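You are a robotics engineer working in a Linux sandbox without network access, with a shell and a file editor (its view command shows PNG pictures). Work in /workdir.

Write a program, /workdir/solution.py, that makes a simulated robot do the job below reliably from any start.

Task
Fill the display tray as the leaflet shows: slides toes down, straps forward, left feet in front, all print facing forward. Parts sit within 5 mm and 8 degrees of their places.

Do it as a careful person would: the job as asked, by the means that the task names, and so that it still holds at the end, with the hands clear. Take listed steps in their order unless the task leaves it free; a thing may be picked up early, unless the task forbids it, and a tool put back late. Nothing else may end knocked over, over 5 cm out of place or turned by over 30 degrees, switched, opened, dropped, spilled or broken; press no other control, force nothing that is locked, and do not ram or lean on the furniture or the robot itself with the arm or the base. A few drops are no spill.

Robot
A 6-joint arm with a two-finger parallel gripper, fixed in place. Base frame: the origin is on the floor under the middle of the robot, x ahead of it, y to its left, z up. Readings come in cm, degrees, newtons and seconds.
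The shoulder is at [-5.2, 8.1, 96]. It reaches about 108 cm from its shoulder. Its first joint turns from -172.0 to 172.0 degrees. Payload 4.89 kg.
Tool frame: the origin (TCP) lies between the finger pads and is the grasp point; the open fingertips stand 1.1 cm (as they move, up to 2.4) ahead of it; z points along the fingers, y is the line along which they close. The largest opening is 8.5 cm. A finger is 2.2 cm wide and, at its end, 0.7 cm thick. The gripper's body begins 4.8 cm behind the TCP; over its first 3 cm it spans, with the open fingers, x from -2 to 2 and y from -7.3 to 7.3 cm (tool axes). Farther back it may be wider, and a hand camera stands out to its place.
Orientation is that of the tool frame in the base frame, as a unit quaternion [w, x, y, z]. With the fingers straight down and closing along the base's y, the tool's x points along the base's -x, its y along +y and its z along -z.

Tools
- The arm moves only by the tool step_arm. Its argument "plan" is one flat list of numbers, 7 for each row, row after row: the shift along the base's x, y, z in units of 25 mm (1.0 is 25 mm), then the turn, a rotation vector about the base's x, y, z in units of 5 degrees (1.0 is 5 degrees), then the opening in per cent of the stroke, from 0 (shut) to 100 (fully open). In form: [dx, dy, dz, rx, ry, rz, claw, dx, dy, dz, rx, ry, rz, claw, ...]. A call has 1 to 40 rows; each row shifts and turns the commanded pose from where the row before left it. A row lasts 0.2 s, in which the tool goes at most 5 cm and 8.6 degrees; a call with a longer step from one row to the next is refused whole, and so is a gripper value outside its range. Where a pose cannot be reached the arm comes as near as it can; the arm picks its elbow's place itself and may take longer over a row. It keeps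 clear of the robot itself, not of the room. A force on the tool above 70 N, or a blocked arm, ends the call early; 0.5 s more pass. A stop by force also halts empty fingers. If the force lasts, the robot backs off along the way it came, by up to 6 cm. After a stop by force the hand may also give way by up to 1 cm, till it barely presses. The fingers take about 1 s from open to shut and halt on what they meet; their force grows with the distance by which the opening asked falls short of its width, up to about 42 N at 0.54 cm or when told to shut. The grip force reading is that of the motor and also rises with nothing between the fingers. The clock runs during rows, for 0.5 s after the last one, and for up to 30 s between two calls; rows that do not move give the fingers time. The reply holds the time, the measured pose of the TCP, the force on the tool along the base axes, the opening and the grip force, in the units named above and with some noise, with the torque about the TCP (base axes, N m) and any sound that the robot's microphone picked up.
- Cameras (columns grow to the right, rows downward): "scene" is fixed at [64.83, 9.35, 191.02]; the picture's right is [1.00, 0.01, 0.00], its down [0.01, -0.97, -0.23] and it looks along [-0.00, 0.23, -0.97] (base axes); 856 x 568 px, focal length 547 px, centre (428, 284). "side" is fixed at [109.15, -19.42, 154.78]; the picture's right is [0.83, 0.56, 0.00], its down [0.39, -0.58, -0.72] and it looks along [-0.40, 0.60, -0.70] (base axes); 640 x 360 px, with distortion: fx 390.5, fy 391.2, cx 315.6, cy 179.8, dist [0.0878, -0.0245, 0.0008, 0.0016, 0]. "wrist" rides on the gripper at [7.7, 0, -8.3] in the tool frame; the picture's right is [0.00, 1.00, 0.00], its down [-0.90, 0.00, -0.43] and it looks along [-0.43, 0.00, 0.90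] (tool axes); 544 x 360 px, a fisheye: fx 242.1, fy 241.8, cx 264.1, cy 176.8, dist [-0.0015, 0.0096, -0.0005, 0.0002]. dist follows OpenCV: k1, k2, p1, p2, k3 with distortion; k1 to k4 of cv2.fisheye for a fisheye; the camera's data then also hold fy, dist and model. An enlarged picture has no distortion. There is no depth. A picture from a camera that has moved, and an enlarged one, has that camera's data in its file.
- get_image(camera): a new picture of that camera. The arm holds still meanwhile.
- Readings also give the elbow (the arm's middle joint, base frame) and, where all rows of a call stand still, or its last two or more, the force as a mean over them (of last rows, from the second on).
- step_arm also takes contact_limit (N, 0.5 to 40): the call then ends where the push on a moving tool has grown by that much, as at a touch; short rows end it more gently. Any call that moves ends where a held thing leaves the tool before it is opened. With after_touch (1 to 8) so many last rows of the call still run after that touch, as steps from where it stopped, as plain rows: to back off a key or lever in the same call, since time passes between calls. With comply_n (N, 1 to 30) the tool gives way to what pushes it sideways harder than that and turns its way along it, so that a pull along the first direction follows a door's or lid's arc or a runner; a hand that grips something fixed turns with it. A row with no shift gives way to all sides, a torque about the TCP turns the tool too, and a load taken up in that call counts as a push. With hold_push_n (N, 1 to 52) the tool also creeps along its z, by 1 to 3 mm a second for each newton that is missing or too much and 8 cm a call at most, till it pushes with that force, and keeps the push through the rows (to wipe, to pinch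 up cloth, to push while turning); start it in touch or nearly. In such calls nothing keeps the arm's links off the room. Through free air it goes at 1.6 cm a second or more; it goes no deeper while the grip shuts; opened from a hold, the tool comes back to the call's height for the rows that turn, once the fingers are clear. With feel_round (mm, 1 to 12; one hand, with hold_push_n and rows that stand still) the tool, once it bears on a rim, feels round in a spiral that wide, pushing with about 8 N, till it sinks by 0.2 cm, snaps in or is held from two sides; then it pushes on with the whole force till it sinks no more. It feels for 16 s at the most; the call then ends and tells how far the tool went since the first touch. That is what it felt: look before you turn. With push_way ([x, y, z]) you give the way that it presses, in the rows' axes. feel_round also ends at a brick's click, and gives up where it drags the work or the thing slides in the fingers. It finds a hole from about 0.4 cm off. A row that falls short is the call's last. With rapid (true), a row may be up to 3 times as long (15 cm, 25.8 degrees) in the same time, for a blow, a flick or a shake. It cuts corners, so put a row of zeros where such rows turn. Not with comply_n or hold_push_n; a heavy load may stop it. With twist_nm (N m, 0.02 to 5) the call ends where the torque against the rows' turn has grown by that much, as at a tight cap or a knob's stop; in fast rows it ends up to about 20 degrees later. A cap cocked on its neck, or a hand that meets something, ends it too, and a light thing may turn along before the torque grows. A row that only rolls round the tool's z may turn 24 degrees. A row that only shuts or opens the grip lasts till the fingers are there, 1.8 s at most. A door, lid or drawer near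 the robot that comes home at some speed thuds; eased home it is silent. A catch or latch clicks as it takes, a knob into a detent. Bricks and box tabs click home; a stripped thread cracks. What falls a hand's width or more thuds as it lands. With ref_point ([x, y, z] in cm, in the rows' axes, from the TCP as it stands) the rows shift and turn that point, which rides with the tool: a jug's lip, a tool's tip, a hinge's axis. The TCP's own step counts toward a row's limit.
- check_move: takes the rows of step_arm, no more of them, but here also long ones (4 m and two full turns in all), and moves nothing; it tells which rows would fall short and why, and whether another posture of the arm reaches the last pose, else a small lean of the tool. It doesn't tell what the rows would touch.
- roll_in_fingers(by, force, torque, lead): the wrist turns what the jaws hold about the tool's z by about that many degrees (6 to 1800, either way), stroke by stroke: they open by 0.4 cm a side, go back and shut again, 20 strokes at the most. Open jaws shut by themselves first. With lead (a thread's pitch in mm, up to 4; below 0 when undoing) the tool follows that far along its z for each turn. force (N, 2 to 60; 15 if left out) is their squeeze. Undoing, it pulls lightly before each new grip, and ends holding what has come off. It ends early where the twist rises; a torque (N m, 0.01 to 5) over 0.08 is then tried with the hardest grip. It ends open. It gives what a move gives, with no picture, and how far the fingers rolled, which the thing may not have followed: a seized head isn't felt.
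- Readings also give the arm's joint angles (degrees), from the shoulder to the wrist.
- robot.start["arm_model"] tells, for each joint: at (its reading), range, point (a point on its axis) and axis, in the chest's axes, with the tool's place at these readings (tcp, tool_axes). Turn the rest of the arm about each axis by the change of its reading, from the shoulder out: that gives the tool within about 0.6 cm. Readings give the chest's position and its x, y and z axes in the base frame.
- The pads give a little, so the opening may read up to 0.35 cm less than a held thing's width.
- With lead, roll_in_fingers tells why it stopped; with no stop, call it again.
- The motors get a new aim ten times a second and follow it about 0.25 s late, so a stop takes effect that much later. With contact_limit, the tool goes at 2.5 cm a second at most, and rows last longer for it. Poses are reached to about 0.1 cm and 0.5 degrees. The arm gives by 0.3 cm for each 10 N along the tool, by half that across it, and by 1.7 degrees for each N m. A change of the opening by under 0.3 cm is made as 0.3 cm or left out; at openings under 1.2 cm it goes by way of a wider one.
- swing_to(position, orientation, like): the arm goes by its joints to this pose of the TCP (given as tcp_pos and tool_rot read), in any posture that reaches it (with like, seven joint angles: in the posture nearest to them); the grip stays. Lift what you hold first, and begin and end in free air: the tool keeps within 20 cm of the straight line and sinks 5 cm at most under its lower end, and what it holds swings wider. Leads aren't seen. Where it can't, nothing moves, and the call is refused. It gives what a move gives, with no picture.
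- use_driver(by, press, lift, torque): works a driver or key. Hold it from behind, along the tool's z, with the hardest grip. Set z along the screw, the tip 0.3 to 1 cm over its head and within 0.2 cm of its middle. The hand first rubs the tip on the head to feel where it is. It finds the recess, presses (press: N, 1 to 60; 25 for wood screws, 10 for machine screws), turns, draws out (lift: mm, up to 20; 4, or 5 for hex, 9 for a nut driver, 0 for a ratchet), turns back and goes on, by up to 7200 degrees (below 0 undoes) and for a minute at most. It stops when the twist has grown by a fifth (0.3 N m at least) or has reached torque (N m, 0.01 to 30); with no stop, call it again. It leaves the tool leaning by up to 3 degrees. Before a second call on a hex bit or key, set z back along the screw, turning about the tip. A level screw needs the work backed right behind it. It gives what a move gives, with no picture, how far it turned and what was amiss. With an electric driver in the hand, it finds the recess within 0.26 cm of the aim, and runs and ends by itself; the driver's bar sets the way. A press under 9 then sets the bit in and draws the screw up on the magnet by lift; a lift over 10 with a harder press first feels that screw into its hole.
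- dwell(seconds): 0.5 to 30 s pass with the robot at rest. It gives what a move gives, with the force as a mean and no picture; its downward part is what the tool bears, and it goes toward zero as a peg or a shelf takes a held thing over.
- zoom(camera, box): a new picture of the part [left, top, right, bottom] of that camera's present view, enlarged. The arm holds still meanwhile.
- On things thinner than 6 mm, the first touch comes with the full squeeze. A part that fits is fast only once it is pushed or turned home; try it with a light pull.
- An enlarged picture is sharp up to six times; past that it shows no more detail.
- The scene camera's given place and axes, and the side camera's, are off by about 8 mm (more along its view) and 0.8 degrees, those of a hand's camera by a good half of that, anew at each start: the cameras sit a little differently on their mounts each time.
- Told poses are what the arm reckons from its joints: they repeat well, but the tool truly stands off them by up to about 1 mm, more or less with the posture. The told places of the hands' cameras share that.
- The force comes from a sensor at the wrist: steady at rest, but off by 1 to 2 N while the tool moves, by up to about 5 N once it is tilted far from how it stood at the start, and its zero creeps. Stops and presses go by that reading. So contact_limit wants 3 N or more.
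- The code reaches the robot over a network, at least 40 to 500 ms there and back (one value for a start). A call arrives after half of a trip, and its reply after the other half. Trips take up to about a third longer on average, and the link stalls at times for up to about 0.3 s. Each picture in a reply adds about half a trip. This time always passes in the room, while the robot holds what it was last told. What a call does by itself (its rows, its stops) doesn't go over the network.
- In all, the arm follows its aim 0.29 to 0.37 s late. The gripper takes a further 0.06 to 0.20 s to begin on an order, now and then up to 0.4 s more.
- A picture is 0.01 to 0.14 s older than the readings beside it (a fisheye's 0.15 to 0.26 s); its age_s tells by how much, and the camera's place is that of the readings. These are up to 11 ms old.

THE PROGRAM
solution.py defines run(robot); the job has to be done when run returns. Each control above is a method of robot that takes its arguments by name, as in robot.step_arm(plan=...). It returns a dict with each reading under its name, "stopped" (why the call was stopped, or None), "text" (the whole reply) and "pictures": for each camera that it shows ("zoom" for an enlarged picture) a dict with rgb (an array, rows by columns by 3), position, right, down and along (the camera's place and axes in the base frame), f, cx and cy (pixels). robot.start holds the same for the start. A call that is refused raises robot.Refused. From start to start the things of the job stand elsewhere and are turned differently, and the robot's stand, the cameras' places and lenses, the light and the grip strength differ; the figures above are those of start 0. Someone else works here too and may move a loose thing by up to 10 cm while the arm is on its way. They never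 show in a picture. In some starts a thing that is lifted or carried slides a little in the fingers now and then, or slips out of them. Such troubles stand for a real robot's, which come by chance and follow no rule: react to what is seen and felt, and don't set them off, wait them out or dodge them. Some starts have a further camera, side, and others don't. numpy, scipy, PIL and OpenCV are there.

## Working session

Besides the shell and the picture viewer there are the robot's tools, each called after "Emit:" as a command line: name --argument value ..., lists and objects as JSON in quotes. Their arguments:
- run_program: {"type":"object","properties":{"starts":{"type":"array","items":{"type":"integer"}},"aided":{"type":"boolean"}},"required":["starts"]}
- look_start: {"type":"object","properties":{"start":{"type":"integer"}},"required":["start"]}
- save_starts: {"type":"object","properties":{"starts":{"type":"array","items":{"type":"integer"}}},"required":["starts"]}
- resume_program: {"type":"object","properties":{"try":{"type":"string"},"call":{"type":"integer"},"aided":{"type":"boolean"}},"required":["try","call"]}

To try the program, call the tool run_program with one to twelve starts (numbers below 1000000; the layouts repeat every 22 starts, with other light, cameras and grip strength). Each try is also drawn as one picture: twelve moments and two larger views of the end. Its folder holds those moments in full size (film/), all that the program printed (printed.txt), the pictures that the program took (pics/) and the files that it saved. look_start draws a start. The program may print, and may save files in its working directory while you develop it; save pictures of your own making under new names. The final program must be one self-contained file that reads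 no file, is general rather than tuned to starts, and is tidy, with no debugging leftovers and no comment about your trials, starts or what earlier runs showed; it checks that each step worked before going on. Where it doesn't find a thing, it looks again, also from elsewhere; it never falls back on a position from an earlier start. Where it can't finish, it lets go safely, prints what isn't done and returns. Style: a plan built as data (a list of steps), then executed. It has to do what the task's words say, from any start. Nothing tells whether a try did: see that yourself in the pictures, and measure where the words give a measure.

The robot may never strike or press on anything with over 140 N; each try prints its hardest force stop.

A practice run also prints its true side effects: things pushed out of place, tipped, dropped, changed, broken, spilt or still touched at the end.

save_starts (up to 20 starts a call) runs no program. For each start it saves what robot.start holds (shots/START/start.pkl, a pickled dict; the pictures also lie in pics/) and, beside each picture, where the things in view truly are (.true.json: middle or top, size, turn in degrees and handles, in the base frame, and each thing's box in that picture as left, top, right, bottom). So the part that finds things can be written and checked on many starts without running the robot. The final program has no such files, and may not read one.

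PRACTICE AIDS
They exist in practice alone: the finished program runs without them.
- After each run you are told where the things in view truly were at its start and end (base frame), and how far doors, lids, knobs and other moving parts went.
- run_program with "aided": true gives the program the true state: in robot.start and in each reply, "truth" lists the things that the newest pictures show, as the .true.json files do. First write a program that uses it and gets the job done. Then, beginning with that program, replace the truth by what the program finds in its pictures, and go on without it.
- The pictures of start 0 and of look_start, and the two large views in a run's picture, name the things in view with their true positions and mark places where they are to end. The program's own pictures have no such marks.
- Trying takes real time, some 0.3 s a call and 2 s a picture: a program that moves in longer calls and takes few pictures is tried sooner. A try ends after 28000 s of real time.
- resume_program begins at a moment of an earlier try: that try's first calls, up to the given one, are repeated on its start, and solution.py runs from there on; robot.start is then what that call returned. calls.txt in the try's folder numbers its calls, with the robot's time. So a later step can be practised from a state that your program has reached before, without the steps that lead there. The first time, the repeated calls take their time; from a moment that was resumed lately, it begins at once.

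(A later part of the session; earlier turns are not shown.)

```bash
cd /workdir; cat src/a_core.py src/b_vision.py
```

```text
"""Fill the display tray as the leaflet shows.

The job is the list PLAN at the end of this file. Each step finds its part with the cameras, takes
it, puts it in its place and looks whether it sits there.
Lengths are in cm, angles in degrees, and poses are 4 x 4 matrices in the base frame.
"""
from contextlib import suppress
from dataclasses import dataclass, field, replace
from functools import cache, cached_property
from itertools import product

import cv2
import numpy as np
from numpy.linalg import inv, norm
from scipy.ndimage import map_coordinates, maximum_filter1d
from scipy.spatial.transform import Rotation


class Trouble(Exception):
    """Something did not go as planned."""


class EmptyHand(Trouble):
    """The fingers were told to shut, and hold nothing."""


# ---------------------------------------------------------------------------------------- poses

X, Y, Z = np.eye(3)


def unit(v):
    return v / np.maximum(norm(v, axis=-1, keepdims=True), 1e-9)


def frame(origin, axes):
    pose = np.eye(4)
    pose[:3, :3], pose[:3, 3] = axes, origin
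    return pose


def shift(x=0.0, y=0.0, z=0.0):
    return frame((x, y, z), np.eye(3))


def turn(axis, angle):
    return frame((0, 0, 0), cv2.Rodrigues(np.radians(angle) * np.asarray(axis, float))[0])


def nudge(six):
    """The pose given by a shift and a rotation vector."""
    return shift(*six[:3]) @ turn(six[3:6], 1)


def rotation_vector(pose):
    return Rotation.from_matrix(pose[:3, :3]).as_rotvec(degrees=True)


def apply(pose, points):
    return np.asarray(points, float) @ pose[:3, :3].T + pose[:3, 3]


def about(point, pose):
    """The same change of pose, made about a point."""
    return shift(*point) @ pose @ inv(shift(*point))


def at(pose):
    return pose[:3, 3]


def bearing(v):
    return np.degrees(np.arctan2(v[1], v[0]))


def heading(angle):
    return turn(Z, angle)[:3, 0]


def corners(low, high):
    return np.array(list(product(*zip(low, high))), float)


def span(low, high, step):
    return np.linspace(low, high, int(np.ceil((high - low) / step - 1e-6)) + 1)


def grid(*ranges):
    return np.stack(np.meshgrid(*ranges, indexing="ij"), -1).reshape(-1, len(ranges)).astype(float)


# ------------------------------------------------------------------------------------------ arm

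SHOULDER = np.array([6.0, 0.0, 96.0])            # where the first two axes cross
UPPER_ARM, FOREARM, SIDE_STEP, WRIST, HAND = 42.5, 39.2, 13.4, 10.0, 24.21
JOINT_RANGE = np.array([(-168, 168), (-9, 110), (0, 161), (-63, 270), (20, 160), (-173, 173)])
LINK_RADII = (7.3, 7.3, 5.5, 5.5, 5.5, 5.0)      # round the points along the arm, from the elbow on
STROKE = 8.51
DOWN = turn(Y, 180)                              # fingers down, closing along y, camera toward -x
CAMERA = np.array([7.7, 0.0, -8.26])             # in the tool frame
CAMERA_TILT = 25.5


def solve_arm(tool):
    """Joint angles for a tool pose, the reach to spare, and the points along the arm."""
    along = tool[:3, 2]
    wrist = at(tool) - HAND * along - SHOULDER
    q1 = bearing(wrist) - np.degrees(np.arcsin(min(1, SIDE_STEP / norm(wrist[:2]))))
    out, side = heading(q1), heading(q1 + 90)
    link = unit(np.cross(along, side))
    knuckle = wrist - WRIST * link
    ahead, up = knuckle @ out, knuckle[2]
    stretch = np.hypot(ahead, up)
    q3 = np.arccos(np.clip((stretch**2 - UPPER_ARM**2 - FOREARM**2) / (2 * UPPER_ARM * FOREARM), -1, 1))
    q2 = np.arctan2(ahead, up) - np.arctan2(FOREARM * np.sin(q3), UPPER_ARM + FOREARM * np.cos(q3))
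    q4 = q2 + q3 - np.arctan2(-link[2], link @ out)
    q5 = np.arccos(along @ side)
    q6 = np.arctan2(np.cross(tool[:3, 0], link) @ along, -link @ tool[:3, 0])
    elbow = UPPER_ARM * (np.sin(q2) * out + np.cos(q2) * Z)
    chain = [elbow, knuckle - (SIDE_STEP - 0.7) * side, knuckle + side, knuckle, wrist, wrist + 10 * along]
    return np.r_[q1, np.degrees([q2, q3, q4, q5, q6])], UPPER_ARM + FOREARM - stretch, SHOULDER + chain


def tool_axes(q):
    return (turn(Z, q[0]) @ turn(Y, q[1] + q[2] - q[3]) @ turn(X, 90 - q[4]) @ DOWN @ turn(Z, q[5]))[:3, :3]


def reachable(tool, spare=0.5):
    q, left, _ = solve_arm(tool)
    return left >= spare and bool(np.all((q >= JOINT_RANGE[:, 0]) & (q <= JOINT_RANGE[:, 1])))


def outward(point):
    return unit((point - SHOULDER) * (1, 1, 0))


def drawn_in(tool, spare=1.0):
    """The pose, moved toward the robot as far as the reach asks, or away from it as far as the elbow asks."""
    for _ in range(12):
        q, left, _ = solve_arm(tool)
        if left >= spare and q[1] >= JOINT_RANGE[1, 0]:
            break
        tool = shift(*outward(at(tool)) * (left - spare - 0.05 if left < spare else 2)) @ tool
    return tool


def fingertip(gap):
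    """How far the fingertips stand ahead of the TCP at this opening."""
    return np.sqrt(5.75**2 - (gap / 2 - 0.57) ** 2) - 3.3


def fingertips(gap):
    return corners((-1.1, -gap / 2 - 0.7, fingertip(gap)), (1.1, gap / 2 + 0.7, fingertip(gap)))


def hand_balls(gap):
    """Balls (x, y, z, radius) in the tool frame that cover the gripper and its camera."""
    tip, pad = fingertip(gap), gap / 2
    finger = [(x, pad + 0.35, tip - 0.35, 0.35) for x in (-0.8, 0, 0.8)]
    finger += [(x, pad + 0.6, tip - back, 0.65) for x in (-0.5, 0.5) for back in (1.5, 2.8)]
    finger += [(0, pad + 1.2, tip - 4.2, 1.3), (0, pad + 1.8, tip - 5.6, 1.5)]
    finger += [(x, y, -6.6, 1.6) for x in (-0.5, 0.5) for y in (1.2, 3.3, 4.7 + gap / 9)]
    body = [(0, 0, -9.5, 4.0), (0, 0, -13, 4.2), (4.5, 0, -11.5, 2.2), (8.3, 0, -9.7, 2.7)]
    return np.vstack([finger, np.array(finger) * (1, -1, 1, 1), body])


def distance_to(points, boxes):
    """Each point's distance from the nearest of the boxes (pose, low, high); below 0 inside one."""
    poses, low, high = (np.array(column) for column in zip(*boxes))
    local = (points - poses[:, None, :3, 3]) @ poses[:, :3, :3]
    excess = np.maximum(low[:, None] - local, local - high[:, None])
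    return np.min(norm(np.maximum(excess, 0), axis=2) + np.minimum(excess.max(2), 0), axis=0)


def clearance(tool, balls, boxes):
    """The least distance to the boxes from the arm and from balls that ride on the tool."""
    chain = solve_arm(tool)[2]
    links = np.linspace(chain[:-1], chain[1:], 6).reshape(-1, 3)
    radii = np.r_[balls[:, 3], np.linspace(LINK_RADII[:-1], LINK_RADII[1:], 6).ravel()]
    return np.min(distance_to(np.vstack([apply(tool, balls[:, :3]), links]), boxes) - radii)


def straight(start, goal, step=4.0, angle=6.0):
    """Poses along the straight line, the goal included."""
    rotation = rotation_vector(goal @ inv(start))
    count = int(max(1, np.ceil(norm(at(goal) - at(start)) / step), np.ceil(norm(rotation) / angle)))
    return [frame(at(start) + t * (at(goal) - at(start)), (turn(rotation, t) @ start)[:3, :3])
            for t in np.arange(1, count + 1) / count]


def sweep_round(start, goal):
    """Poses along an arc round the robot, on which the wrist's joints turn evenly."""
    def polar(tool):
        offset = at(tool) - SHOULDER
        return np.r_[bearing(offset), norm(offset[:2]), offset[2], solve_arm(tool)[0]]

    a, b = polar(start), polar(goal)
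    change = abs(b - a)
    turning = change[3] + abs((b - a)[4:7] @ (1, 1, -1)) + change[7] + change[8]
    count = int(max(1, change[0] / 3, norm(change[1:3]) / 3.5, turning / 8) + 1)
    stations = np.linspace(a, b, count + 1)[1:-1]
    return [drawn_in(frame(SHOULDER + s[1] * heading(s[0]) + s[2] * Z, tool_axes(s[3:]))) for s in stations] + [goal]


class Arm:
    """Moves the tool and keeps the newest readings."""

    def __init__(self, robot):
        self.robot = robot
        self._read(robot.start)
        self.gap = min(self.width, STROKE)

    def _read(self, reply):
        w, x, y, z = reply["tool_rot"]
        self.pose = frame(reply["tcp_pos"], Rotation.from_quat([x, y, z, w]).as_matrix())
        self.width = reply["width"]
        self.force = np.array(reply.get("mean force", reply["wrist_force"]), float)
        self.stopped = reply["stopped"]

    def follow(self, poses, touch=None):
        """Go through the poses and come to rest. Returns False if a touch or a stop ended the move early."""
        rows, last = [], self.pose
        for pose in poses:
            for part in straight(last, pose, 4.8, 8.4):
                rows.append((np.r_[(at(part) - at(last)) / 2.5, rotation_vector(part @ inv(last)) / 5], part))
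                last = part
        rows += [(np.zeros(6), last)] * 2
        options = {"contact_limit": float(touch)} if touch else {}
        for first in range(0, len(rows), 40):
            batch = rows[first:first + 40]
            plan = [float(value) for row, _ in batch for value in (*row, 100 * self.gap / STROKE)]
            self._read(self.robot.step_arm(plan=plan, **options))
            if self.gap == 0 and self.width < 0.15:
                raise EmptyHand("it is not in the fingers")
            if self.stopped or norm(at(self.pose) - at(batch[-1][1])) > 0.7:
                return False
        return True

    def settle(self, goal):
        """Go to a pose close by, and take out the error that the readings show."""
        for _ in range(4):
            if norm(at(self.pose) - at(goal)) < 0.04 and norm(rotation_vector(goal @ inv(self.pose))) < 0.25:
                break
            self.follow(straight(self.pose, goal, 1.5))

    def grip(self, gap):
        self.gap = float(np.clip(gap, 0, STROKE))
        self.follow([])
        return self.width

    def load(self):
        """The downward force on the tool, read at rest."""
        self.follow([])
        return -self.force[2]


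# --------------------------------------------------------------------------------------- vision

# Limits of sqrt(red) - sqrt(green) and of sqrt(blue) - sqrt(green), with the wood as white balance.
COLOURS = {
    "blue": [(-9, -0.4, 0.6, 9)], "pink": [(1.3, 4.0, -0.6, 1.05)], "green": [(-9, -0.2, -9, -1.1)],
    "orange": [(2.15, 4.4, -9, -1.8), (0.6, 4.4, -9, -2.85)], "purple": [(0.25, 2.1, 1.05, 9)],
    "red": [(3.7, 12, -2.3, 1.0)], "wood": [(0.65, 2.35, -2.9, -0.95)], "grey": [(-0.45, 0.95, -1.2, 0.45)],
}
WOOD_TINT = np.array([0.27, 0.0, -0.40])         # log of red, green and blue over green


@dataclass
class Camera:
    """What is learnt about a camera: the error of its mount, and its white balance."""
    error: np.ndarray = field(default_factory=lambda: np.zeros(6))
    gain: np.ndarray = field(default_factory=lambda: np.ones(3, np.float32))

    def balance(self, views):
        pixels = np.log(np.vstack([view.rgb[::3, ::3].reshape(-1, 3) for view in views]) + 4)
        tint = pixels - pixels[:, [1]]
        wood = tint[np.all(abs(tint - WOOD_TINT) < (0.2, 1, 0.22), axis=1)]
        if len(wood) > 500:
            self.gain = np.exp(WOOD_TINT - np.median(wood, axis=0)).astype(np.float32)


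class View:
    """An undistorted picture with its camera's pose. A picture from the hand also has the tool's."""

    def __init__(self, picture, camera, tool=None, gap=None):
        self.rgb = cv2.GaussianBlur(picture["rgb"].astype(np.float32), (0, 0), 0.7)
        self.focal, self.centre = picture["f"], np.array([picture["cx"], picture["cy"]]) - 0.5
        axes = Rotation.from_matrix(np.array([picture[k] for k in ("right", "down", "along")]).T).as_matrix()
        self.told = frame(picture["position"] if tool is None else apply(tool, CAMERA), axes)
        self.camera, self.tool, self._channels = camera, tool, {}
        self.free = np.ones(self.rgb.shape[:2], np.uint8)
        if tool is not None:
            self._mask_hand(gap)

    @property
    def pose(self):
        return self.told @ nudge(self.camera.error)

    def pixels(self, local):
        """Where points, given in the camera's frame, lie in the picture."""
        return self.focal * local[..., :2] / np.maximum(local[..., 2:], 0.5) + self.centre

    def _mask_hand(self, gap):
        tip, pad = fingertip(gap), gap / 2
        finger = [corners((-1.1, pad, tip - 3.8), (1.1, pad + 0.9, tip)),
                  np.vstack([corners((-1.4, pad + 0.2, tip - 3.2), (1.4, pad + 1.7, tip - 3.2)),
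                             corners((-2, min(pad, 1), -6), (2, 6.6, -6))])]
        for part in finger + [part * (1, -1, 1) for part in finger] + [corners((-3, -4.5, -8), (3, 4.5, -4.4))]:
            shape = self.pixels(apply(inv(self.pose) @ self.tool, part))
            cv2.fillConvexPoly(self.free, cv2.convexHull(np.round(shape).astype(np.int32)), 0)

    def channel(self, name):
        """A picture of one quality: how well a colour is met, brightness, thin bright lines or all hues."""
        if name not in self._channels:
            root = np.sqrt(self.rgb * self.camera.gain)
            red, green, blue = np.moveaxis(root, 2, 0)
            if name in COLOURS:
                a, b = red - green, blue - green
                inside = [np.min([a - a0, a1 - a, b - b0, b1 - b], axis=0) for a0, a1, b0, b1 in COLOURS[name]]
                image = np.clip(0.5 + np.max(inside, axis=0) / 0.7, 0, 1)
            elif name == "bright":
                image = root.mean(2) / 1.5
            elif name == "rim":
                image = np.maximum(blue - 0.7 * red, 1.5) / 1.2
            elif name == "line":
                size = 2 * int(0.5 * self.focal / (at(self.pose)[2] - TABLE - 8)) + 3
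                hill = cv2.morphologyEx(self.channel("bright"), cv2.MORPH_TOPHAT, np.ones((size, size)))
                image = np.tanh(2.5 * hill) * self.channel("wood")
            elif name == "plain":
                lines = self.line_distances.min(0)
                image = self.channel("wood") * np.clip(lines / 6, 0, 1)
            else:
                image = np.dstack([root.mean(2) / 1.5, (red - green) / 1.5, (blue - green) / 1.5])
            self._channels[name] = np.ascontiguousarray(image, np.float32)
        return self._channels[name]

    @cached_property
    def line_distances(self):
        """For each of eight directions, the pixels' distance from the nearest straight edge that runs that way."""
        bright, _, blue = np.moveaxis(self.channel("hues"), 2, 0)
        finder = cv2.createLineSegmentDetector(cv2.LSD_REFINE_NONE, 0.7, 0.6, 1.1)
        found = [finder.detect(np.clip(image, 0, 255).astype(np.uint8))[0] for image in (24 * bright, 150 + 50 * blue)]
        sheets = np.ones((8, *bright.shape), np.uint8)
        for start, end in (line.reshape(2, 2) for lines in found if lines is not None for line in lines):
            if norm(end - start) > 12:
                for k in (-0.5, 0.5):
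                    cv2.line(sheets[round(bearing(end - start) / 22.5 + k) % 8], *np.int32(np.round([start, end])), 0)
        return np.array([cv2.distanceTransform(sheet, cv2.DIST_L2, 3) for sheet in sheets])

    def flattened(self, image, plane, half, step):
        """The image laid onto a plane, as a square map round the plane's origin, with rows along y."""
        local = inv(self.pose) @ plane @ shift(-half * step, -half * step)
        lens = np.array([[self.focal, 0, self.centre[0]], [0, self.focal, self.centre[1]], [0, 0, 1]])
        mapping = lens @ np.c_[local[:3, :2] * step, at(local)]
        size = 2 * half + 1
        flat = cv2.warpPerspective(image, mapping, (size, size), flags=cv2.INTER_LINEAR | cv2.WARP_INVERSE_MAP)
        return flat * (np.add.outer(np.arange(size) * mapping[2, 1], np.arange(size) * mapping[2, 0]) > -mapping[2, 2])


def plan_view(views, name, plane, half, step):
    """The mean of the views' channel on a plane, and how many of them show each spot."""
    total = sum(view.flattened(view.channel(name) * view.free, plane, half, step) for view in views)
    count = sum(view.flattened(view.free.astype(np.float32), plane, half, step) for view in views)
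    return total / np.maximum(count, 1), count


def scan(views, pattern, centre, radius, yaws, step, count=1):
    """The best (score, pose) on the table for a pattern of level patches.

    A patch is (channel, height, x0, x1, y0, y1, weight), and adds its weighted mean to the score.
    """
    inner = int(radius / step)
    half = inner + int(max(np.hypot(max(map(abs, p[2:4])), max(map(abs, p[4:6]))) for p in pattern) / step) + 2
    maps = {key: plan_view(views, key[0], shift(centre[0], centre[1], TABLE + key[1]), half, step)[0]
            for key in {patch[:2] for patch in pattern}}
    found = []
    for yaw in yaws:
        spin = cv2.getRotationMatrix2D((half, half), float(yaw), 1)
        sums = {key: cv2.integral(cv2.warpAffine(image, spin, image.shape), sdepth=cv2.CV_32F)
                for key, image in maps.items()}
        score = np.zeros((2 * inner + 1,) * 2, np.float32)
        for patch in pattern:
            x0, x1, y0, y1 = (half - inner + round(v / step) + k for v, k in zip(patch[2:6], (0, 1, 0, 1)))
            a, b, c, d = (sums[patch[:2]][y:y + len(score), x:x + len(score)] for y in (y0, y1) for x in (x0, x1))
            score += (d - b - c + a) * (patch[6] / ((x1 - x0) * (y1 - y0)))
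        for _ in range(count):
            _, best, _, spot = cv2.minMaxLoc(score)
            offset = (np.array(spot) - inner) * step
            found.append((best, shift(centre[0], centre[1], TABLE) @ turn(Z, yaw) @ shift(*offset)))
            cv2.circle(score, spot, int(3 / step), -9, -1)
    kept = []
    for best, pose in sorted(found, key=lambda item: -item[0]):
        if all(norm(at(pose) - at(other)) > 3 for _, other in kept):
            kept.append((best, pose))
    return kept[:count]


def edge(start, end, out, step=0.4):
    """Marks along a straight edge: rows of a point, the edge's way and the way out of the thing."""
    start, end = np.array(start, float), np.array(end, float)
    count = max(2, round(norm(end - start) / step))
    points = start + (np.arange(count)[:, None] + 0.5) / count * (end - start)
    return np.c_[points, np.tile(np.r_[unit(end - start), out], (count, 1))]


def strip(start, end, across, width=0.3, step=0.4):
    """Marks along both sides of a narrow face."""
    return np.vstack([edge(start + side * across * width / 2, end + side * across * width / 2, side * across, step)
                      for side in (-1, 1)])


def outline(parts, eye, step=0.3):
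    """Marks along the outline of a union of convex parts, as seen from eye."""
    ahead = unit(np.vstack(parts).mean(0) - eye)
    first = unit(np.cross(ahead, np.eye(3)[np.argmin(abs(ahead))]))
    axes = np.c_[first, np.cross(ahead, first), ahead]

    def flat(points):
        local = (points - eye) @ axes
        return local[:, :2] / np.maximum(local[:, 2:], 0.5)

    rings = [part[cv2.convexHull(flat(part).astype(np.float32), returnPoints=False)[:, 0]] for part in parts]
    marks = []
    for ring in rings:
        sides = np.roll(ring, -1, 0) - ring
        ends = np.cumsum(norm(np.cross(sides, unit(ring - eye)), axis=1))
        starts, along = np.r_[0, ends[:-1]], np.arange(step / 2, ends[-1], step)
        k = np.searchsorted(ends, along)
        points = ring[k] + sides[k] * ((along - starts[k]) / (ends[k] - starts[k]))[:, None]
        out = unit(np.cross(sides[k], points - eye))
        probes, clear = flat(points + 0.05 * out), np.ones(len(k), bool)
        for other in rings:
            shape = flat(other)
            way, offset = np.roll(shape, -1, 0) - shape, probes[:, None] - shape
            clear &= np.any(way[:, 0] * offset[..., 1] - way[:, 1] * offset[..., 0] < 0, axis=1)
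        marks.append(np.c_[points, unit(sides[k]), out][clear])
    return np.vstack(marks)


def free_share(eye, points, boxes):
    """How far along the way from eye to each point the first box is met; 1 where none is."""
    share = np.ones(len(points))
    for pose, low, high in boxes:
        start, end = apply(inv(pose), eye), apply(inv(pose), points)
        times = (np.array([low, high])[:, None] - start) / (end - start + 1e-9)
        enter, leave = np.maximum(times.min(0).max(1), 0), times.max(0).min(1)
        share = np.where(enter < leave, np.minimum(share, enter), share)
    return share


def unhidden(cues, boxes):
    """The cues without the marks that lie behind boxes, which are given in the same frame."""
    return lambda eye: [(name, marks[free_share(eye, marks[:, :3], boxes) == 1]) for name, marks in cues(eye)]


def find_edges(view, name, local, marks, reach):
    """Look across each mark for a drop of the channel (for "hues": any change) within reach.

    Returns, for the marks in sight, their points, the edges' pixels, the normals, the pixels per cm
    and whether an edge was found.
    """
    points = apply(local, marks[:, :3])
    spot = view.pixels(points)
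    way = unit(view.pixels(points + 0.02 * marks[:, 3:6] @ local[:3, :3].T) - spot)
    normal = way[:, ::-1] * (-1, 1)
    outer = view.pixels(points + 0.02 * marks[:, 6:9] @ local[:3, :3].T) - spot
    normal *= np.where(np.sum(outer * normal, axis=1, keepdims=True) < 0, -1, 1)
    shown = (points[:, 2] > 3) & (map_coordinates(view.free, spot[:, ::-1].T, order=0) > 0)
    points, spot, way, normal = points[shown], spot[shown], way[shown], normal[shown]
    scale = view.focal / points[:, 2]
    if not len(points):
        return marks[shown, :3], spot, normal, scale, scale > 0
    ticks = np.arange(-12, 13)
    pitch = np.maximum(reach * scale, 2.5) / 9
    lines = (spot[:, None] + (pitch[:, None] * ticks)[..., None] * normal[:, None]).astype(np.float32)
    profile = sum(cv2.remap(view.channel(name), lines + np.float32(k * way[:, None]), None, cv2.INTER_LINEAR,
                            borderMode=cv2.BORDER_REPLICATE) for k in (-2, -1, 0, 1, 2)) / 5
    drop = profile[:, :-4] - profile[:, 4:]
    drop = norm(drop, axis=2) if drop.ndim == 3 else drop
    peak = (drop[:, 1:-1] >= drop[:, :-2]) & (drop[:, 1:-1] > drop[:, 2:])
    k = np.argmax(np.sqrt(np.maximum(drop[:, 1:-1], 0)) * peak * np.exp(-0.5 * (ticks[3:-3] / 8) ** 2), axis=1)
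    before, top, after = (drop[np.arange(len(k)), k + j] for j in range(3))
    offset = ticks[3:-3][k] + np.clip(0.5 * (before - after) / np.minimum(before - 2 * top + after, -1e-6), -1, 1)
    found = peak[np.arange(len(k)), k] & (top > 0.1)
    return marks[shown, :3], spot + (offset * pitch)[:, None] * normal, normal, scale, found


def adjust(views, cues, placing, spread, reaches):
    """Vary numbers, from 0 and within their spread, till a model's edges lie on those in the views.

    placing(numbers, view) gives the model's pose in the camera's frame, and cues(eye) its pairs of
    channel and marks. Returns the numbers, and the share of the marks that then lie on an edge.
    """
    spread = np.array(spread, float)
    numbers, loose = np.zeros(len(spread)), np.flatnonzero(spread)
    for reach in reaches:
        groups = []
        for view in views:
            local = placing(numbers, view)
            rows = [find_edges(view, name, local, marks, reach) for name, marks in cues(at(inv(local)))]
            groups.append([np.concatenate(column) for column in zip(*rows)])
        scale, found = (np.concatenate([group[k] for group in groups]) for k in (3, 4))

        def misses(values):
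            return np.concatenate([np.sum((view.pixels(apply(placing(values, view), points)) - edges) * normal, axis=1)
                                   for view, (points, edges, normal, _, _) in zip(views, groups)])

        miss = misses(numbers)
        slope = np.array([(misses(numbers + 1e-3 * np.eye(len(spread))[k]) - miss) / 1e-3 for k in loose]).T
        width, change = np.maximum(0.45 * reach * scale, 1.0), np.zeros(len(loose))
        for _ in range(4):
            weight = found / (1 + ((miss + slope @ change) / width) ** 2) ** 2 / (2 * width) ** 2
            stiffness = slope.T @ (slope * weight[:, None]) + np.diag(spread[loose] ** -2)
            change = -np.linalg.solve(stiffness, slope.T @ (weight * miss) + numbers[loose] / spread[loose] ** 2)
        numbers[loose] += change
    close = found & (abs(miss + slope @ change) < np.maximum(0.08 * scale, 1.0))
    return numbers, close.sum() / max(len(close), 30)


def fit(views, cues, pose, spread, reaches=(0.8, 0.5, 0.3, 0.2, 0.12, 0.12), held=False):
    """Refine the pose of a thing, in the room or (held) in the tool's frame. Also gives the share that fits."""
    start = {view: inv(view.pose) @ (view.tool @ pose if held else pose) for view in views}
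    numbers, share = adjust(views, cues, lambda values, view: start[view] @ nudge(values), spread, reaches)
    return pose @ nudge(numbers), share


def share_of(result):
    return result[1]


@dataclass
class Appearance:
    """What a thing looks like, however it lies.

    A patch is a channel and the points that have it. A coloured thing has patches on it and, as others,
    patches beside it. A card has patches on its front, others on its back, and marks along its edges.
    """
    patches: list
    others: list
    marks: np.ndarray = None


class Hunt:
    """Finds a thing that may lie in any pose, by scoring random poses and varying the best ones further."""

    # poses kept, rounds, cm and degrees of change, pixels by which edges may be off
    STAGES = ((2500, 10, 2.0, 16, 11), (800, 25, 1.2, 10, 7), (250, 50, 0.7, 6, 4), (80, 80, 0.35, 3, 2.5))

    def __init__(self, appearance, views, boxes, decoys):
        """Nothing is sought behind the boxes, nor in line with the decoys, which are boxes too."""
        self.appearance, self.views, self.depths = appearance, views, []
        self.body = np.vstack([points for _, points in appearance.patches])
        self.random = np.random.default_rng(0)
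        for view in views:
            rows, columns = view.free.shape
            rays = (grid(range(1, rows, 3), range(1, columns, 3))[:, ::-1] - view.centre) / view.focal
            eye, far = at(view.pose), apply(view.pose, 100 * np.c_[rays, np.ones(len(rays))])
            depth = 100 * free_share(eye, far, boxes) * (free_share(eye, far, decoys) == 1)
            depth = cv2.resize(depth.reshape((rows + 1) // 3, -1), (columns, rows), interpolation=cv2.INTER_NEAREST)
            self.depths.append(np.pad((depth * view.free)[1:-1, 1:-1], 1))

    def evidence(self, view, depth, poses, slack):
        """How much one view speaks for each pose. Hidden points add nothing."""
        local, thing = (inv(view.pose) @ poses).astype(np.float32), self.appearance

        def project(points):
            points = points.astype(np.float32) @ local[:, :3, :3].transpose(0, 2, 1) + local[:, None, :3, 3]
            spot = view.pixels(points)
            column, row = np.moveaxis(np.clip(spot + 0.5, 0, np.array(depth.shape[::-1]) - 1).astype(int), 2, 0)
            return spot, (row, column), points[..., 2] < depth[row, column] + 0.7

        def area(patches, usual):
            return np.hstack([(view.channel(name)[index] - usual) * shown
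                              for name, points in patches for _, index, shown in [project(points)]]).mean(1)

        if thing.marks is None:
            return area(thing.patches, 0.4) - 0.6 * area(thing.others, 0)
        facing = np.sum(local[:, :3, 1] * unit(local[:, :3, 3]), axis=1)
        face = np.where(facing > 0, area(thing.patches, 0.9), area(thing.others, 0.9))
        spot, (row, column), shown = project(thing.marks[:, :3])
        way = project(thing.marks[:, :3] + thing.marks[:, 3:6])[0] - spot
        sheet = np.round(bearing(np.moveaxis(way, 2, 0)) / 22.5).astype(int) % 8
        near = 1 / (1 + (view.line_distances[sheet, row, column] / slack) ** 2)
        edges = np.mean((near - 0.3) * shown * np.minimum(norm(way, axis=2) / 5, 1), axis=1)
        return edges + face * np.minimum(2 * abs(facing), 0.8)

    def score(self, poses, slack=2.5):
        return np.mean([self.evidence(*pair, poses, slack) for pair in zip(self.views, self.depths)], axis=0)

    def varied(self, poses, reach, angle):
        """Each pose shifted and turned about its middle at random, and kept over the table."""
        change = self.random.normal(size=(len(poses), 6)) * self.random.uniform(0.1, 1, (len(poses), 6))
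        poses, middle = poses.copy(), self.body.mean(0)
        places = poses[:, :3, :3] @ middle + poses[:, :3, 3] + reach * change[:, :3]
        poses[:, :3, :3] = poses[:, :3, :3] @ Rotation.from_rotvec(angle * change[:, 3:], degrees=True).as_matrix()
        poses[:, :3, 3] = places - poses[:, :3, :3] @ middle
        poses[:, 2, 3] = np.maximum(poses[:, 2, 3], TABLE - (poses[:, 2, :3] @ self.body.T).min(1))
        return poses

    def best(self, seeds, count):
        """The best poses that differ from each other, starting near the seeds and far round them."""
        seeds = np.array(seeds)[np.arange(15000) % len(seeds)]
        poses = np.vstack([self.varied(seeds, *spread) for spread in ((2, 15), (6, 60), (10, 150), (16, 150))])
        scores = np.hstack([self.score(batch, 12) for batch in np.split(poses, 20)])
        for keep, rounds, reach, angle, slack in self.STAGES:
            poses = poses[np.argsort(-scores)[:keep]]
            scores = self.score(poses, slack)
            for _ in range(rounds):
                trials = self.varied(poses, reach, angle)
                gains = self.score(trials, slack) - scores
                poses[gains > 0], scores = trials[gains > 0], scores + np.maximum(gains, 0)
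        found = []
        for pose in poses[np.argsort(-scores)]:
            if all(abs(apply(pose, self.body) - apply(other, self.body)).max() > 2 for other in found):
                found.append(pose)
        return found[:count]
```

```bash
cd /workdir; cat src/c_things.py src/d_cell.py
```

```text
# --------------------------------------------------------------------------------------- things

TABLE = 74.0
ON_TABLE = (3, 3, 0, 0, 0, 15)                   # spread of a pose that only slides and turns

# The tray's origin lies on the table under its middle, with x to the right and y to the rear.
TRAY_X, TRAY_Y, WALL, RIM, BACK_RIM, FLOOR = 13.75, 6.1, 0.3, 10.1, 11.3, 0.4
TRAY_PARTS = [corners((-TRAY_X, -TRAY_Y, 0), (TRAY_X, TRAY_Y, RIM)),
              corners((WALL - TRAY_X, TRAY_Y - WALL, 0), (TRAY_X - WALL, TRAY_Y, BACK_RIM))]
TRAY_WALLS = [((-TRAY_X, -TRAY_Y, 0), (TRAY_X, TRAY_Y, FLOOR))]
TRAY_WALLS += [((-TRAY_X, y, 0), (TRAY_X, y + WALL, z))
               for y, z in ((-TRAY_Y, RIM), (5.1, RIM), (TRAY_Y - WALL, BACK_RIM))]
TRAY_WALLS += [((x, -TRAY_Y, 0), (x + WALL, TRAY_Y, RIM)) for x in (-TRAY_X, TRAY_X - WALL)]
TRAY_RIM = np.vstack(
    [strip(np.array([-13, y, z]), np.array([13, y, z]), Y) for y, z in ((-5.95, RIM), (5.25, RIM), (5.95, BACK_RIM))]
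    + [strip(np.array([x, -5.6, RIM]), np.array([x, 4.9, RIM]), X, step=0.25) for x in (-13.6, 13.6)])
TRAY_PATTERN = [("blue", z, -13.5, 13.5, -5.9, 5.9, 0.3) for z in (1, RIM)]
TRAY_PATTERN += [("blue", z, -13.5, 13.5, -6.1, -5.8, 0.15) for z in (1, RIM - 0.5)]
TRAY_PATTERN += [("blue", RIM, *side, 0.1) for side in ((-13.7, -13.4, -6, 6), (13.4, 13.7, -6, 6))]
TRAY_PATTERN += [("blue", BACK_RIM - 0.3, -13.5, 13.5, 5.7, 6.0, 0.1)]
TRAY_PATTERN += [("blue", z, *side, -0.1) for z in (1, RIM) for side in
                 ((-15.5, -14.2, -6, 6), (14.2, 15.5, -6, 6), (-13, 13, -8, -6.6), (-13, 13, 7.2, 8.5))]


def tray_outline(eye):
    return [("blue", outline(TRAY_PARTS, eye, 0.5))]


def tray_rim(eye):
    return [("rim", TRAY_RIM)]


# A slide's origin lies under its middle, with y toward the toe. Rows of a right sole: y, left and right side.
SOLE = np.array([(-7.43, -0.4, 0.4), (-7.2, -1.1, 1.05), (-6.9, -1.55, 1.5), (-6.5, -1.85, 1.8), (-6, -2.05, 2.0),
                 (-5, -2.2, 2.17), (-3, -2.2, 2.2), (-1.3, -2.33, 2.33), (0, -2.55, 2.5), (2, -2.9, 2.78),
                 (3.5, -2.97, 2.8), (5, -2.9, 2.6), (6, -2.62, 2.22), (6.5, -2.35, 1.9), (7, -1.85, 1.4),
                 (7.28, -1.35, 0.9), (7.45, -0.65, 0.25)])


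def slide_parts(foot):
    """The heel, the forefoot and the strap as convex parts."""
    rim = np.vstack([SOLE[:, [2, 0]], SOLE[::-1, [1, 0]]])
    inward = unit(np.roll(rim, -1, 0) - np.roll(rim, 1, 0))[:, ::-1] * (-1, 1)
    spring = 0.055 * np.maximum(rim[:, 1] - 4.3, 0) ** 2
    rings = np.array([np.c_[rim + inset * inward, z + spring] for z, inset in
                      ((0.05, 0.6), (0.45, 0.22), (0.9, 0.02), (1.35, 0), (1.7, 0.13), (1.95, 0.4))])
    arc = np.radians(np.arange(0, 181, 15))
    rise = np.sin(arc) ** 0.8
    strap = np.vstack([np.c_[x + half * np.cos(arc), y + lean * rise, 1.6 + (top - 1.6) * rise]
                       for x, half, y, lean, top in ((0, 2.38, -1.3, 0.45, 4.72), (-0.08, 2.78, 4.1, -0.35, 3.55))])
    parts = [rings[:, rim[:, 1] <= -3].reshape(-1, 3), rings[:, abs(rim[:, 1] + 2) < 1.1].reshape(-1, 3),
             rings[:, rim[:, 1] > -2].reshape(-1, 3), strap]
    return [part * (1 if foot == "right" else -1, 1, 1) for part in parts]


SLIDE_PARTS = {foot: slide_parts(foot) for foot in ("left", "right")}


def slide_pattern(colour):
    inside = [(-1.8, 1.8, -7, -1.5, 0.45), (-2.4, 2.4, -1.5, 6.5, 0.55)]
    outside = [(-3.6, -2.8, -7, -2), (2.8, 3.6, -7, -2), (-4.4, -3.6, 0, 7), (3.6, 4.4, 0, 7), (-2, 2, -9, -8),
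               (-2, 2, 8, 9)]
    return [(colour, 1.7, *patch) for patch in inside] + [(colour, 1.7, *patch, -0.12) for patch in outside]


def slide_cues(colour, foot):
    return lambda eye: [(colour, outline(SLIDE_PARTS[foot], eye))]


def slide_appearance(colour, foot):
    rim = np.vstack([SOLE[[0, 3, 5, 7, 9, 11, 13, 16]][:, [side, 0]] for side in (1, 2)])
    rim = np.c_[rim, np.zeros(len(rim))] * (1 if foot == "right" else -1, 1, 1)
    inside = [0.95 * rim + 0.5 * Z, 0.95 * rim + 1.6 * Z, SLIDE_PARTS[foot][3][2::2] - 0.15 * Z]
    beside = [rim * (1.4, 1.15, 1) + Z, grid([0], [-6, -3, 6.5], [-2, 5]), grid([-3, 3], [1], [-1.5, 5.5])]
    return Appearance([(colour, np.vstack(inside))], [(colour, np.vstack(beside))])


def read_foot(view, pose):
    """How well the print on a slide's heel matches each of the two words."""
    def sharpened(image):
        return image - cv2.GaussianBlur(image, (0, 0), 4)

    heel = sharpened(view.flattened(view.channel("bright"), pose @ shift(0, -5.8, 1.4), 50, 0.04)[::-1])
    match = {}
    for foot, size in (("left", (56, 16)), ("right", (57, 13))):
        word = np.zeros((120, 500), np.uint8)
        cv2.putText(word, foot.upper(), (20, 100), cv2.FONT_HERSHEY_SIMPLEX, 3, 255, 11)
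        x, y, w, h = cv2.boundingRect(word)
        word = cv2.resize(word[y:y + h, x:x + w].astype(np.float32), size, interpolation=cv2.INTER_AREA)
        word = -cv2.GaussianBlur(np.pad(word, ((1, 1), (0, 0))), (0, 0), 0.8)[:, 7:-7]
        match[foot] = cv2.matchTemplate(heel[32:70, 18:83], sharpened(word), cv2.TM_CCOEFF_NORMED).max()
    return match


# Cards, clips and the star stand upright: the origin is the middle of the top edge, x runs along it
# and the print faces -y.
LONG, SHORT, HEADER = 13.4, 5.4, 13.3            # half lengths
DIVIDER_HEIGHT, HEADER_HEIGHT, HOLDER_HEIGHT, STAND = 9.5, 16.55, 2.4, 0.5
CARD_WEIGHT = 0.0012                             # N for each square cm
COLUMN, RACK_PITCH, DIVIDER_Y = 6.8, 3.5, -0.35
LONG_SLOTS, SHORT_SLOTS = [(x, -0.6, -4.7) for x in (-COLUMN, 0, COLUMN)], [(0, -4.8, -8.9)]


def card_ring(half, height, cut):
    """The corners of a card, in order. Those at the top are cut off."""
    side = np.array([(half - cut, 0, 0), (half, 0, -cut), (half, 0, -height)])
    return np.vstack([side, side[::-1] * (-1, 1, 1)])


def card_appearance(ring, slots, front=None):
    """Slots are rows of x and the heights of their two ends."""
    half, _, bottom = ring[2]
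    marks = [edge(a, b, Y, 2.2 + half / 12) for a, b in zip(ring, np.roll(ring, -1, 0)) if norm(b - a) > 1]
    marks += [edge((x, 0, a), (x, 0, b), Y, 1.5) for x, a, b in slots]
    plain = [("plain", grid(half * np.array([-0.88, -0.63, -0.25, 0.25, 0.63, 0.88]), [0],
                            bottom * np.array([0.12, 0.37, 0.63, 0.88])))]
    return Appearance(front or plain, plain, np.vstack(marks))


def card_cues(ring, slots, printed):
    """All the edges of a card that lies in the open."""
    body = np.vstack([ring - 0.15 * Y, ring + 0.15 * Y])
    marks = [strip(np.array([x, 0, a]), np.array([x, 0, b]), X, 0.34, 0.25) for x, a, b in slots]

    def cues(eye):
        return [("hues", np.vstack([outline([body], eye, 0.4), *marks]))] + (header_print(eye) if printed else [])
    return cues


def card_ends(half, eye, top, bottom):
    """Marks along the upright edges of a card, between two heights."""
    marks = outline([corners((-half, -0.15, bottom), (half, 0.15, top))], eye, 0.15)
    return marks[(marks[:, 2] > bottom + 0.01) & (abs(marks[:, 0]) > half - 0.01)]


def divider_cues(half, depth=7.0):
    top = strip(-X * (half - 0.2), X * (half - 0.2), Y)

    def cues(eye):
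        marks = [card_ends(half, eye, 0, -depth)]
        if half == LONG and abs(eye[1]) > 6:
            marks += [strip(np.array([x, 0, -1.0]), np.array([x, 0, -3.5]), X, 0.34, 0.3) for x in (-COLUMN, 0, COLUMN)]
        return [("bright", top), ("hues", np.vstack(marks))]
    return cues


def divider_pattern(half, rows=(0,)):
    height, share = STAND + DIVIDER_HEIGHT, 1 / len(rows)
    patches = [(-half, half, -0.1, 0.1, 1), (-half, half, -0.7, -0.4, -0.5), (-half, half, 0.4, 0.7, -0.5),
               (-half - 2, -half - 0.4, -0.1, 0.1, -0.15), (half + 0.4, half + 2, -0.1, 0.1, -0.15)]
    return [("line", height, x0, x1, y + y0, y + y1, weight * share)
            for y in rows for x0, x1, y0, y1, weight in patches]


HEADER_PATTERN = [("red", 14.2, -6, 6, -0.3, 0.3, 1.2), ("blue", 5.5, -12.5, 12.5, -0.3, 0.3, 0.2),
                  ("blue", 7.2, -12.5, 12.5, -0.3, 0.3, 0.3)]
HEADER_PATTERN += [("grey", z, -12.5, 12.5, -0.2, 0.2, 0.2) for z in (9.9, 12.3, 16.3)]
HEADER_PATTERN += [(name, z, x - 0.5, x + 0.5, -0.3, 0.3, weight) for side in (-1, 1) for name, z, x, weight in
                   (("blue", 7.2, side * 12.4, 0.1), ("blue", 7.2, side * 14, -0.1), ("red", 14.2, side * 8.3, -0.3))]


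def wave(height, swing, crest, period):
    x = np.arange(-12.8, 13, 0.4)
    points = np.c_[x, np.full_like(x, -0.15), height + swing * np.cos(2 * np.pi * (x - crest) / period)]
    way = unit(np.gradient(points, axis=0))
    return np.c_[points, way, np.cross(way, Y)]


HEADER_FRONT = [("grey", grid([-11.5, -9, 9, 11.5], [0], [-1.4, -4, -6.8])),
                ("blue", grid([-12, -7, -2.3, 2.3, 7, 12], [0], [-11, -15.2]))]
HEADER_TOP = strip(-X * 11.8, X * 11.8, Y)
HEADER_WAVES = np.vstack([wave(-8.15, 0.4, 2.2, 8.87), wave(-9.7, 0.3, 5.0, 6.65)])
HEADER_LOGO = np.vstack([edge((-6.6, -0.15, -1.9), (-6.6, -0.15, -4), -X, 0.15),
                         edge((6.65, -0.15, -2.9), (6.65, -0.15, -4), X, 0.15)])


def header_print(eye):
    return [("hues", HEADER_WAVES), ("red", HEADER_LOGO)] if eye[1] < -3.5 else []


def header_cues(eye):
    sides = card_ends(HEADER, eye, -1.3, -10.5)
    return [("hues", np.vstack([HEADER_TOP, sides[sides[:, 2] < -1.4]]))] + header_print(eye)


# The origin of a clip, and of the star, is the top of the block that joins its legs.
CLIP_HALF, CLIP_BLOCK, CLIP_ON_RAIL, RAIL_PITCH, STAR_MIDDLE, STAR_RADIUS = 1.8, 0.4, 4.6, 5.5, 1.85, 2.25


def clip_body(half):
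    return np.array([(x, y, z) for x in (-half, half) for y, z in ((-0.35, 0), (0.35, 0), (0.35, -2.2), (-0.35, -3))])


STAR_PARTS = [clip_body(1.0)] + [
    np.array([(r * np.sin(np.radians(a)), y, STAR_MIDDLE + r * np.cos(np.radians(a))) for y in (-0.15, 0.15)
              for r, a in ((0, 0), (1.75, k - 18), (STAR_RADIUS, k), (1.75, k + 18))]) for k in range(0, 360, 36)]


def clip_parts(colour):
    return STAR_PARTS if colour == "red" else [clip_body(CLIP_HALF)]


def clip_cues(colour):
    return lambda eye: [(colour, outline(clip_parts(colour), eye, 0.12))]


def clip_appearance(colour):
    body, *rays = clip_parts(colour)
    inside, beside = ([body.mean(0) + share * (body - body.mean(0)) for share in shares] for shares in
                      ((0.9, 0.5), ((1.5, 1, 0.6), (1.5, 1, 1.5))))
    if rays:
        ring = np.array([ray[2] for ray in rays]) * (1, 0, 1) - STAR_MIDDLE * Z
        inside.append(0.8 * ring + STAR_MIDDLE * Z)
        beside = [beside[0], 1.3 * ring[ring[:, 2] > -1] + STAR_MIDDLE * Z]
    return Appearance([(colour, np.vstack(inside))], [(colour, np.vstack(beside))])


def clip_pattern(colour):
    half, top = 1.0 if colour == "red" else CLIP_HALF, CLIP_ON_RAIL
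    pattern = [(top - 0.3, 0.2 - half, half - 0.2, -0.2, 0.2, 0.5),
               (top - 2.4, 0.2 - half, half - 0.2, -0.4, -0.2, 0.5), (top - 4, -half, half, -0.9, -0.4, -0.3)]
    pattern += [(top - 1.5, x - 0.5, x + 0.5, -0.3, 0.1, -0.25) for x in (-half - 0.9, half + 0.9)]
    if colour == "red":
        pattern += [(top + 3.0, -1, 1, -0.1, 0.1, 0.3), (top + 0.8, -1.5, 1.5, -0.1, 0.1, 0.3)]
    pattern += [(top + (4.6 if colour == "red" else 0), -half, half, 0.9, 1.8, -0.3)]
    return [(colour, *patch) for patch in pattern]


# The edges of the gap that a seated clip makes in the blue of the wall.
CLIP_GAP = np.vstack([edge((-1.7, -0.35, -3), (1.7, -0.35, -3), Z, 0.12)]
                     + [edge((side * CLIP_HALF, -0.35, -0.7), (side * CLIP_HALF, -0.35, -2.9), -side * X, 0.12)
                        for side in (-1, 1)])

# The leaflet leans back from the middle of its lower edge.
LEAFLET_BOUNDS = [((-22.5, 0.55 * z - 0.5, 0), (22.5, 24, z + 4)) for z in range(0, 25, 4)]
LEAFLET_PATTERN = [("wood", 0, -21, 21, -2.5, -0.5, 1), ("grey", 0, -21, 21, 0.5, 2.5, 1),
                   ("grey", 0, -30, -22.5, 0.5, 2.5, -0.7), ("grey", 0, -21, -17, 0.5, 2.5, 0.4),
                   ("wood", 9, -20, 20, 4, 6, -1), ("blue", 9, -20, 20, 4, 12, 2)]

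# Steel plates for another job lie beyond the rack. The origin is the middle of their left edge.
PLATES_BOUNDS = ((-0.5, -24, 0), (30, 24, 2.8))
PLATES_PATTERN = [("grey", 2, 0.5, 3, -14, 14, 1), ("grey", 2, -3.5, -1, -14, 14, -1.3)]

# What the leaflet shows, in the tray's frame.
COLUMNS = {"pink": -1.5 * COLUMN, "green": -0.5 * COLUMN, "orange": 0.5 * COLUMN, "purple": 1.5 * COLUMN}
SHORT_SIDES = {"left": -1, "middle": 0, "right": 1}
SOLE_Y = {"right": 4.82, "left": -0.75}          # where the soles stand: right feet behind, left feet in front
SLOT_Y, SLOT_FLOOR, STAR_X = 5.6, 5.6, 10.1


# ------------------------------------------------------------------------------ moving and looking

TABLE_BOX = (shift(z=TABLE), np.array([-200, -200, -9]), np.array([200, 200, 0]))


def dip(tool, *gaps):
    """How far the arm has to rise for the hand, at these openings, to stay clear of the table."""
    balls = np.vstack([np.r_[hand_balls(gap), np.c_[fingertips(gap), np.zeros(8)]] for gap in gaps])
    return max(0, 0.15 - clearance(tool, balls, [TABLE_BOX]))


class Thing:
    """Boxes that the arm keeps off. A thing stands on the table, or rides on another or on the arm."""

    def __init__(self, cell, *bounds):
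        self.cell, self.bounds = cell, np.array(bounds, float)
        self.base = self.local = None
        cell.things.append(self)

    @property
    def pose(self):
        return self.local if self.base is None else self.base.pose @ self.local

    def locate(self, pose, base=None):
        self.base, self.local = base, pose if base is None else inv(base.pose) @ pose

    def boxes(self, seen_from=np.eye(4)):
        return [(inv(seen_from) @ self.pose, *box) for box in self.bounds]

    def points(self, step):
        return np.vstack([grid(*(span(a, b, step) for a, b in zip(*box))) for box in self.bounds])

    def height_at(self, pose):
        """How high over the table its lowest point is at this pose."""
        return apply(pose, self.points(99))[:, 2].min() - TABLE


class Cell:
    """The arm, its cameras and what is known to stand round it."""

    def __init__(self, robot):
        self.robot, self.arm = robot, Arm(robot)
        self.wrist, self.overhead = Camera(), Camera()
        self.things = []

    @property
    def held(self):
        return next((thing for thing in self.things if thing.base is self.arm), None)

    def obstacles(self, *but, seen_from=np.eye(4)):
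        but = (self.held, *but)
        return [box for thing in self.things if thing.local is not None and thing not in but
                for box in thing.boxes(seen_from)]

    def balls(self, gap):
        """Balls that cover the hand and what it holds."""
        if not self.held:
            return hand_balls(gap)
        points = apply(self.held.local, self.held.points(3.0))
        return np.vstack([hand_balls(self.arm.width), np.c_[points, np.full(len(points), 0.3)]])

    def room(self, tool, gap, *but):
        """How far the empty hand and the arm are, at this pose, from all but the given things."""
        return clearance(tool, hand_balls(gap), self.obstacles(*but)) if reachable(tool) else -99

    def travel(self, goal, gap=STROKE):
        """Go to a pose over whatever stands in between, carrying things low. An empty hand opens to gap on the way."""
        arm = self.arm
        arm.gap = arm.gap if self.held else gap
        floor = 0 if norm(at(goal) - at(arm.pose)) < 12 else 4.5 if self.held else 13.5
        balls = self.balls(max(gap, min(arm.width, STROKE)))
        boxes = self.obstacles() + [(shift(z=TABLE + floor), *TABLE_BOX[1:])]

        def raised(pose, lift):
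            return drawn_in(shift(z=lift) @ pose) if lift else pose

        def least_lift(pose):
            return next((lift for lift in span(0, 40, 1) if clearance(raised(pose, lift), balls, boxes) > 2.4), 20)

        stations = [arm.pose] + sweep_round(arm.pose, goal)
        lifts = maximum_filter1d([least_lift(pose) for pose in stations], 7)
        up, down = ([raised(stations[k], lift) for lift in span(0, lifts[k], 3.5)[:-1]] for k in (0, -1))
        self.go((up + [raised(*pair) for pair in zip(stations, lifts)] + down[::-1])[1:])

    def go(self, poses):
        if not self.arm.follow(poses):
            raise Trouble(f"the arm did not get through ({self.arm.stopped})")

    def rise(self, height, step=2.0):
        self.go([drawn_in(pose, 0.4) for pose in straight(self.arm.pose, shift(z=height) @ self.arm.pose, step)])

    def lower(self, *goals, limit=5.0, step=0.5):
        """Go down through the poses, or till the hand meets something. Returns the height that is left."""
        legs = zip((self.arm.pose, *goals), goals)
        self.arm.follow([pose for leg in legs for pose in straight(*leg, step)], touch=limit)
        return at(self.arm.pose)[2] - at(goals[-1])[2]

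    def snap(self, target, radius):
        """A picture from the hand of a point's surroundings."""
        local = apply(inv(self.arm.pose @ shift(*CAMERA) @ turn(Y, -CAMERA_TILT) @ turn(Z, 90)), target)
        lens = self.robot.start["pictures"]["wrist"]
        size = np.array(lens["rgb"].shape[1::-1])
        half = np.clip(lens["f"] * np.arctan(radius / norm(local)), 45, size[1] / 2 - 1)
        spot = (lens["cx"], lens["cy"]) + lens["f"] * np.arctan2(norm(local[:2]), local[2]) * unit(local[:2])
        spot = np.clip(spot, half, size - half)
        reply = self.robot.zoom(camera="wrist", box=[float(v) for v in (*(spot - half), *(spot + half))])
        return View(reply["pictures"]["zoom"], self.wrist, self.arm.pose, self.arm.width)

    def look(self, target, azimuth, pitch, distance, radius, roll=0.0):
        """Point the hand's camera at a target along an azimuth, pitch away from straight down."""
        place = target + distance * apply(turn(Z, azimuth) @ turn(Y, -pitch), Z)
        for _ in range(60):
            ahead, back = unit(target - place), -heading(azimuth + roll)
            back = unit(back - ahead * (back @ ahead))
            tool = frame(place, np.c_[back, np.cross(ahead, back), ahead]) @ turn(Y, 13) @ shift(*-CAMERA)
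            if solve_arm(tool)[1] < 1:
                place = place - outward(place)
            elif solve_arm(tool)[0][1] < JOINT_RANGE[1, 0]:
                place = place + 2 * outward(place)
            elif not reachable(tool):
                azimuth += 10 if solve_arm(tool)[0][5] > 0 else -10
                place = place + outward(place)
            elif clearance(tool, self.balls(STROKE), self.obstacles()) < 3:
                place = place + 1.5 * Z
            else:
                self.travel(tool)
                return self.snap(target, radius)
        raise Trouble("there is no place to look from")

    def look_down(self, target, distance, radius):
        return self.look(target, bearing(outward(target)), 8, distance, radius)

    def look_about(self, target, azimuths, pitch, distance, radius):
        """Views of a point from above and from several sides."""
        return [self.look(target, bearing(outward(target)) + azimuth, pitch if azimuth else 5, distance, radius)
                for azimuth in azimuths]

    def look_overhead(self):
        rows, columns = self.robot.start["pictures"]["scene"]["rgb"].shape[:2]
        return View(self.robot.zoom(camera="scene", box=[0, 0, columns, rows])["pictures"]["zoom"], self.overhead)
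```

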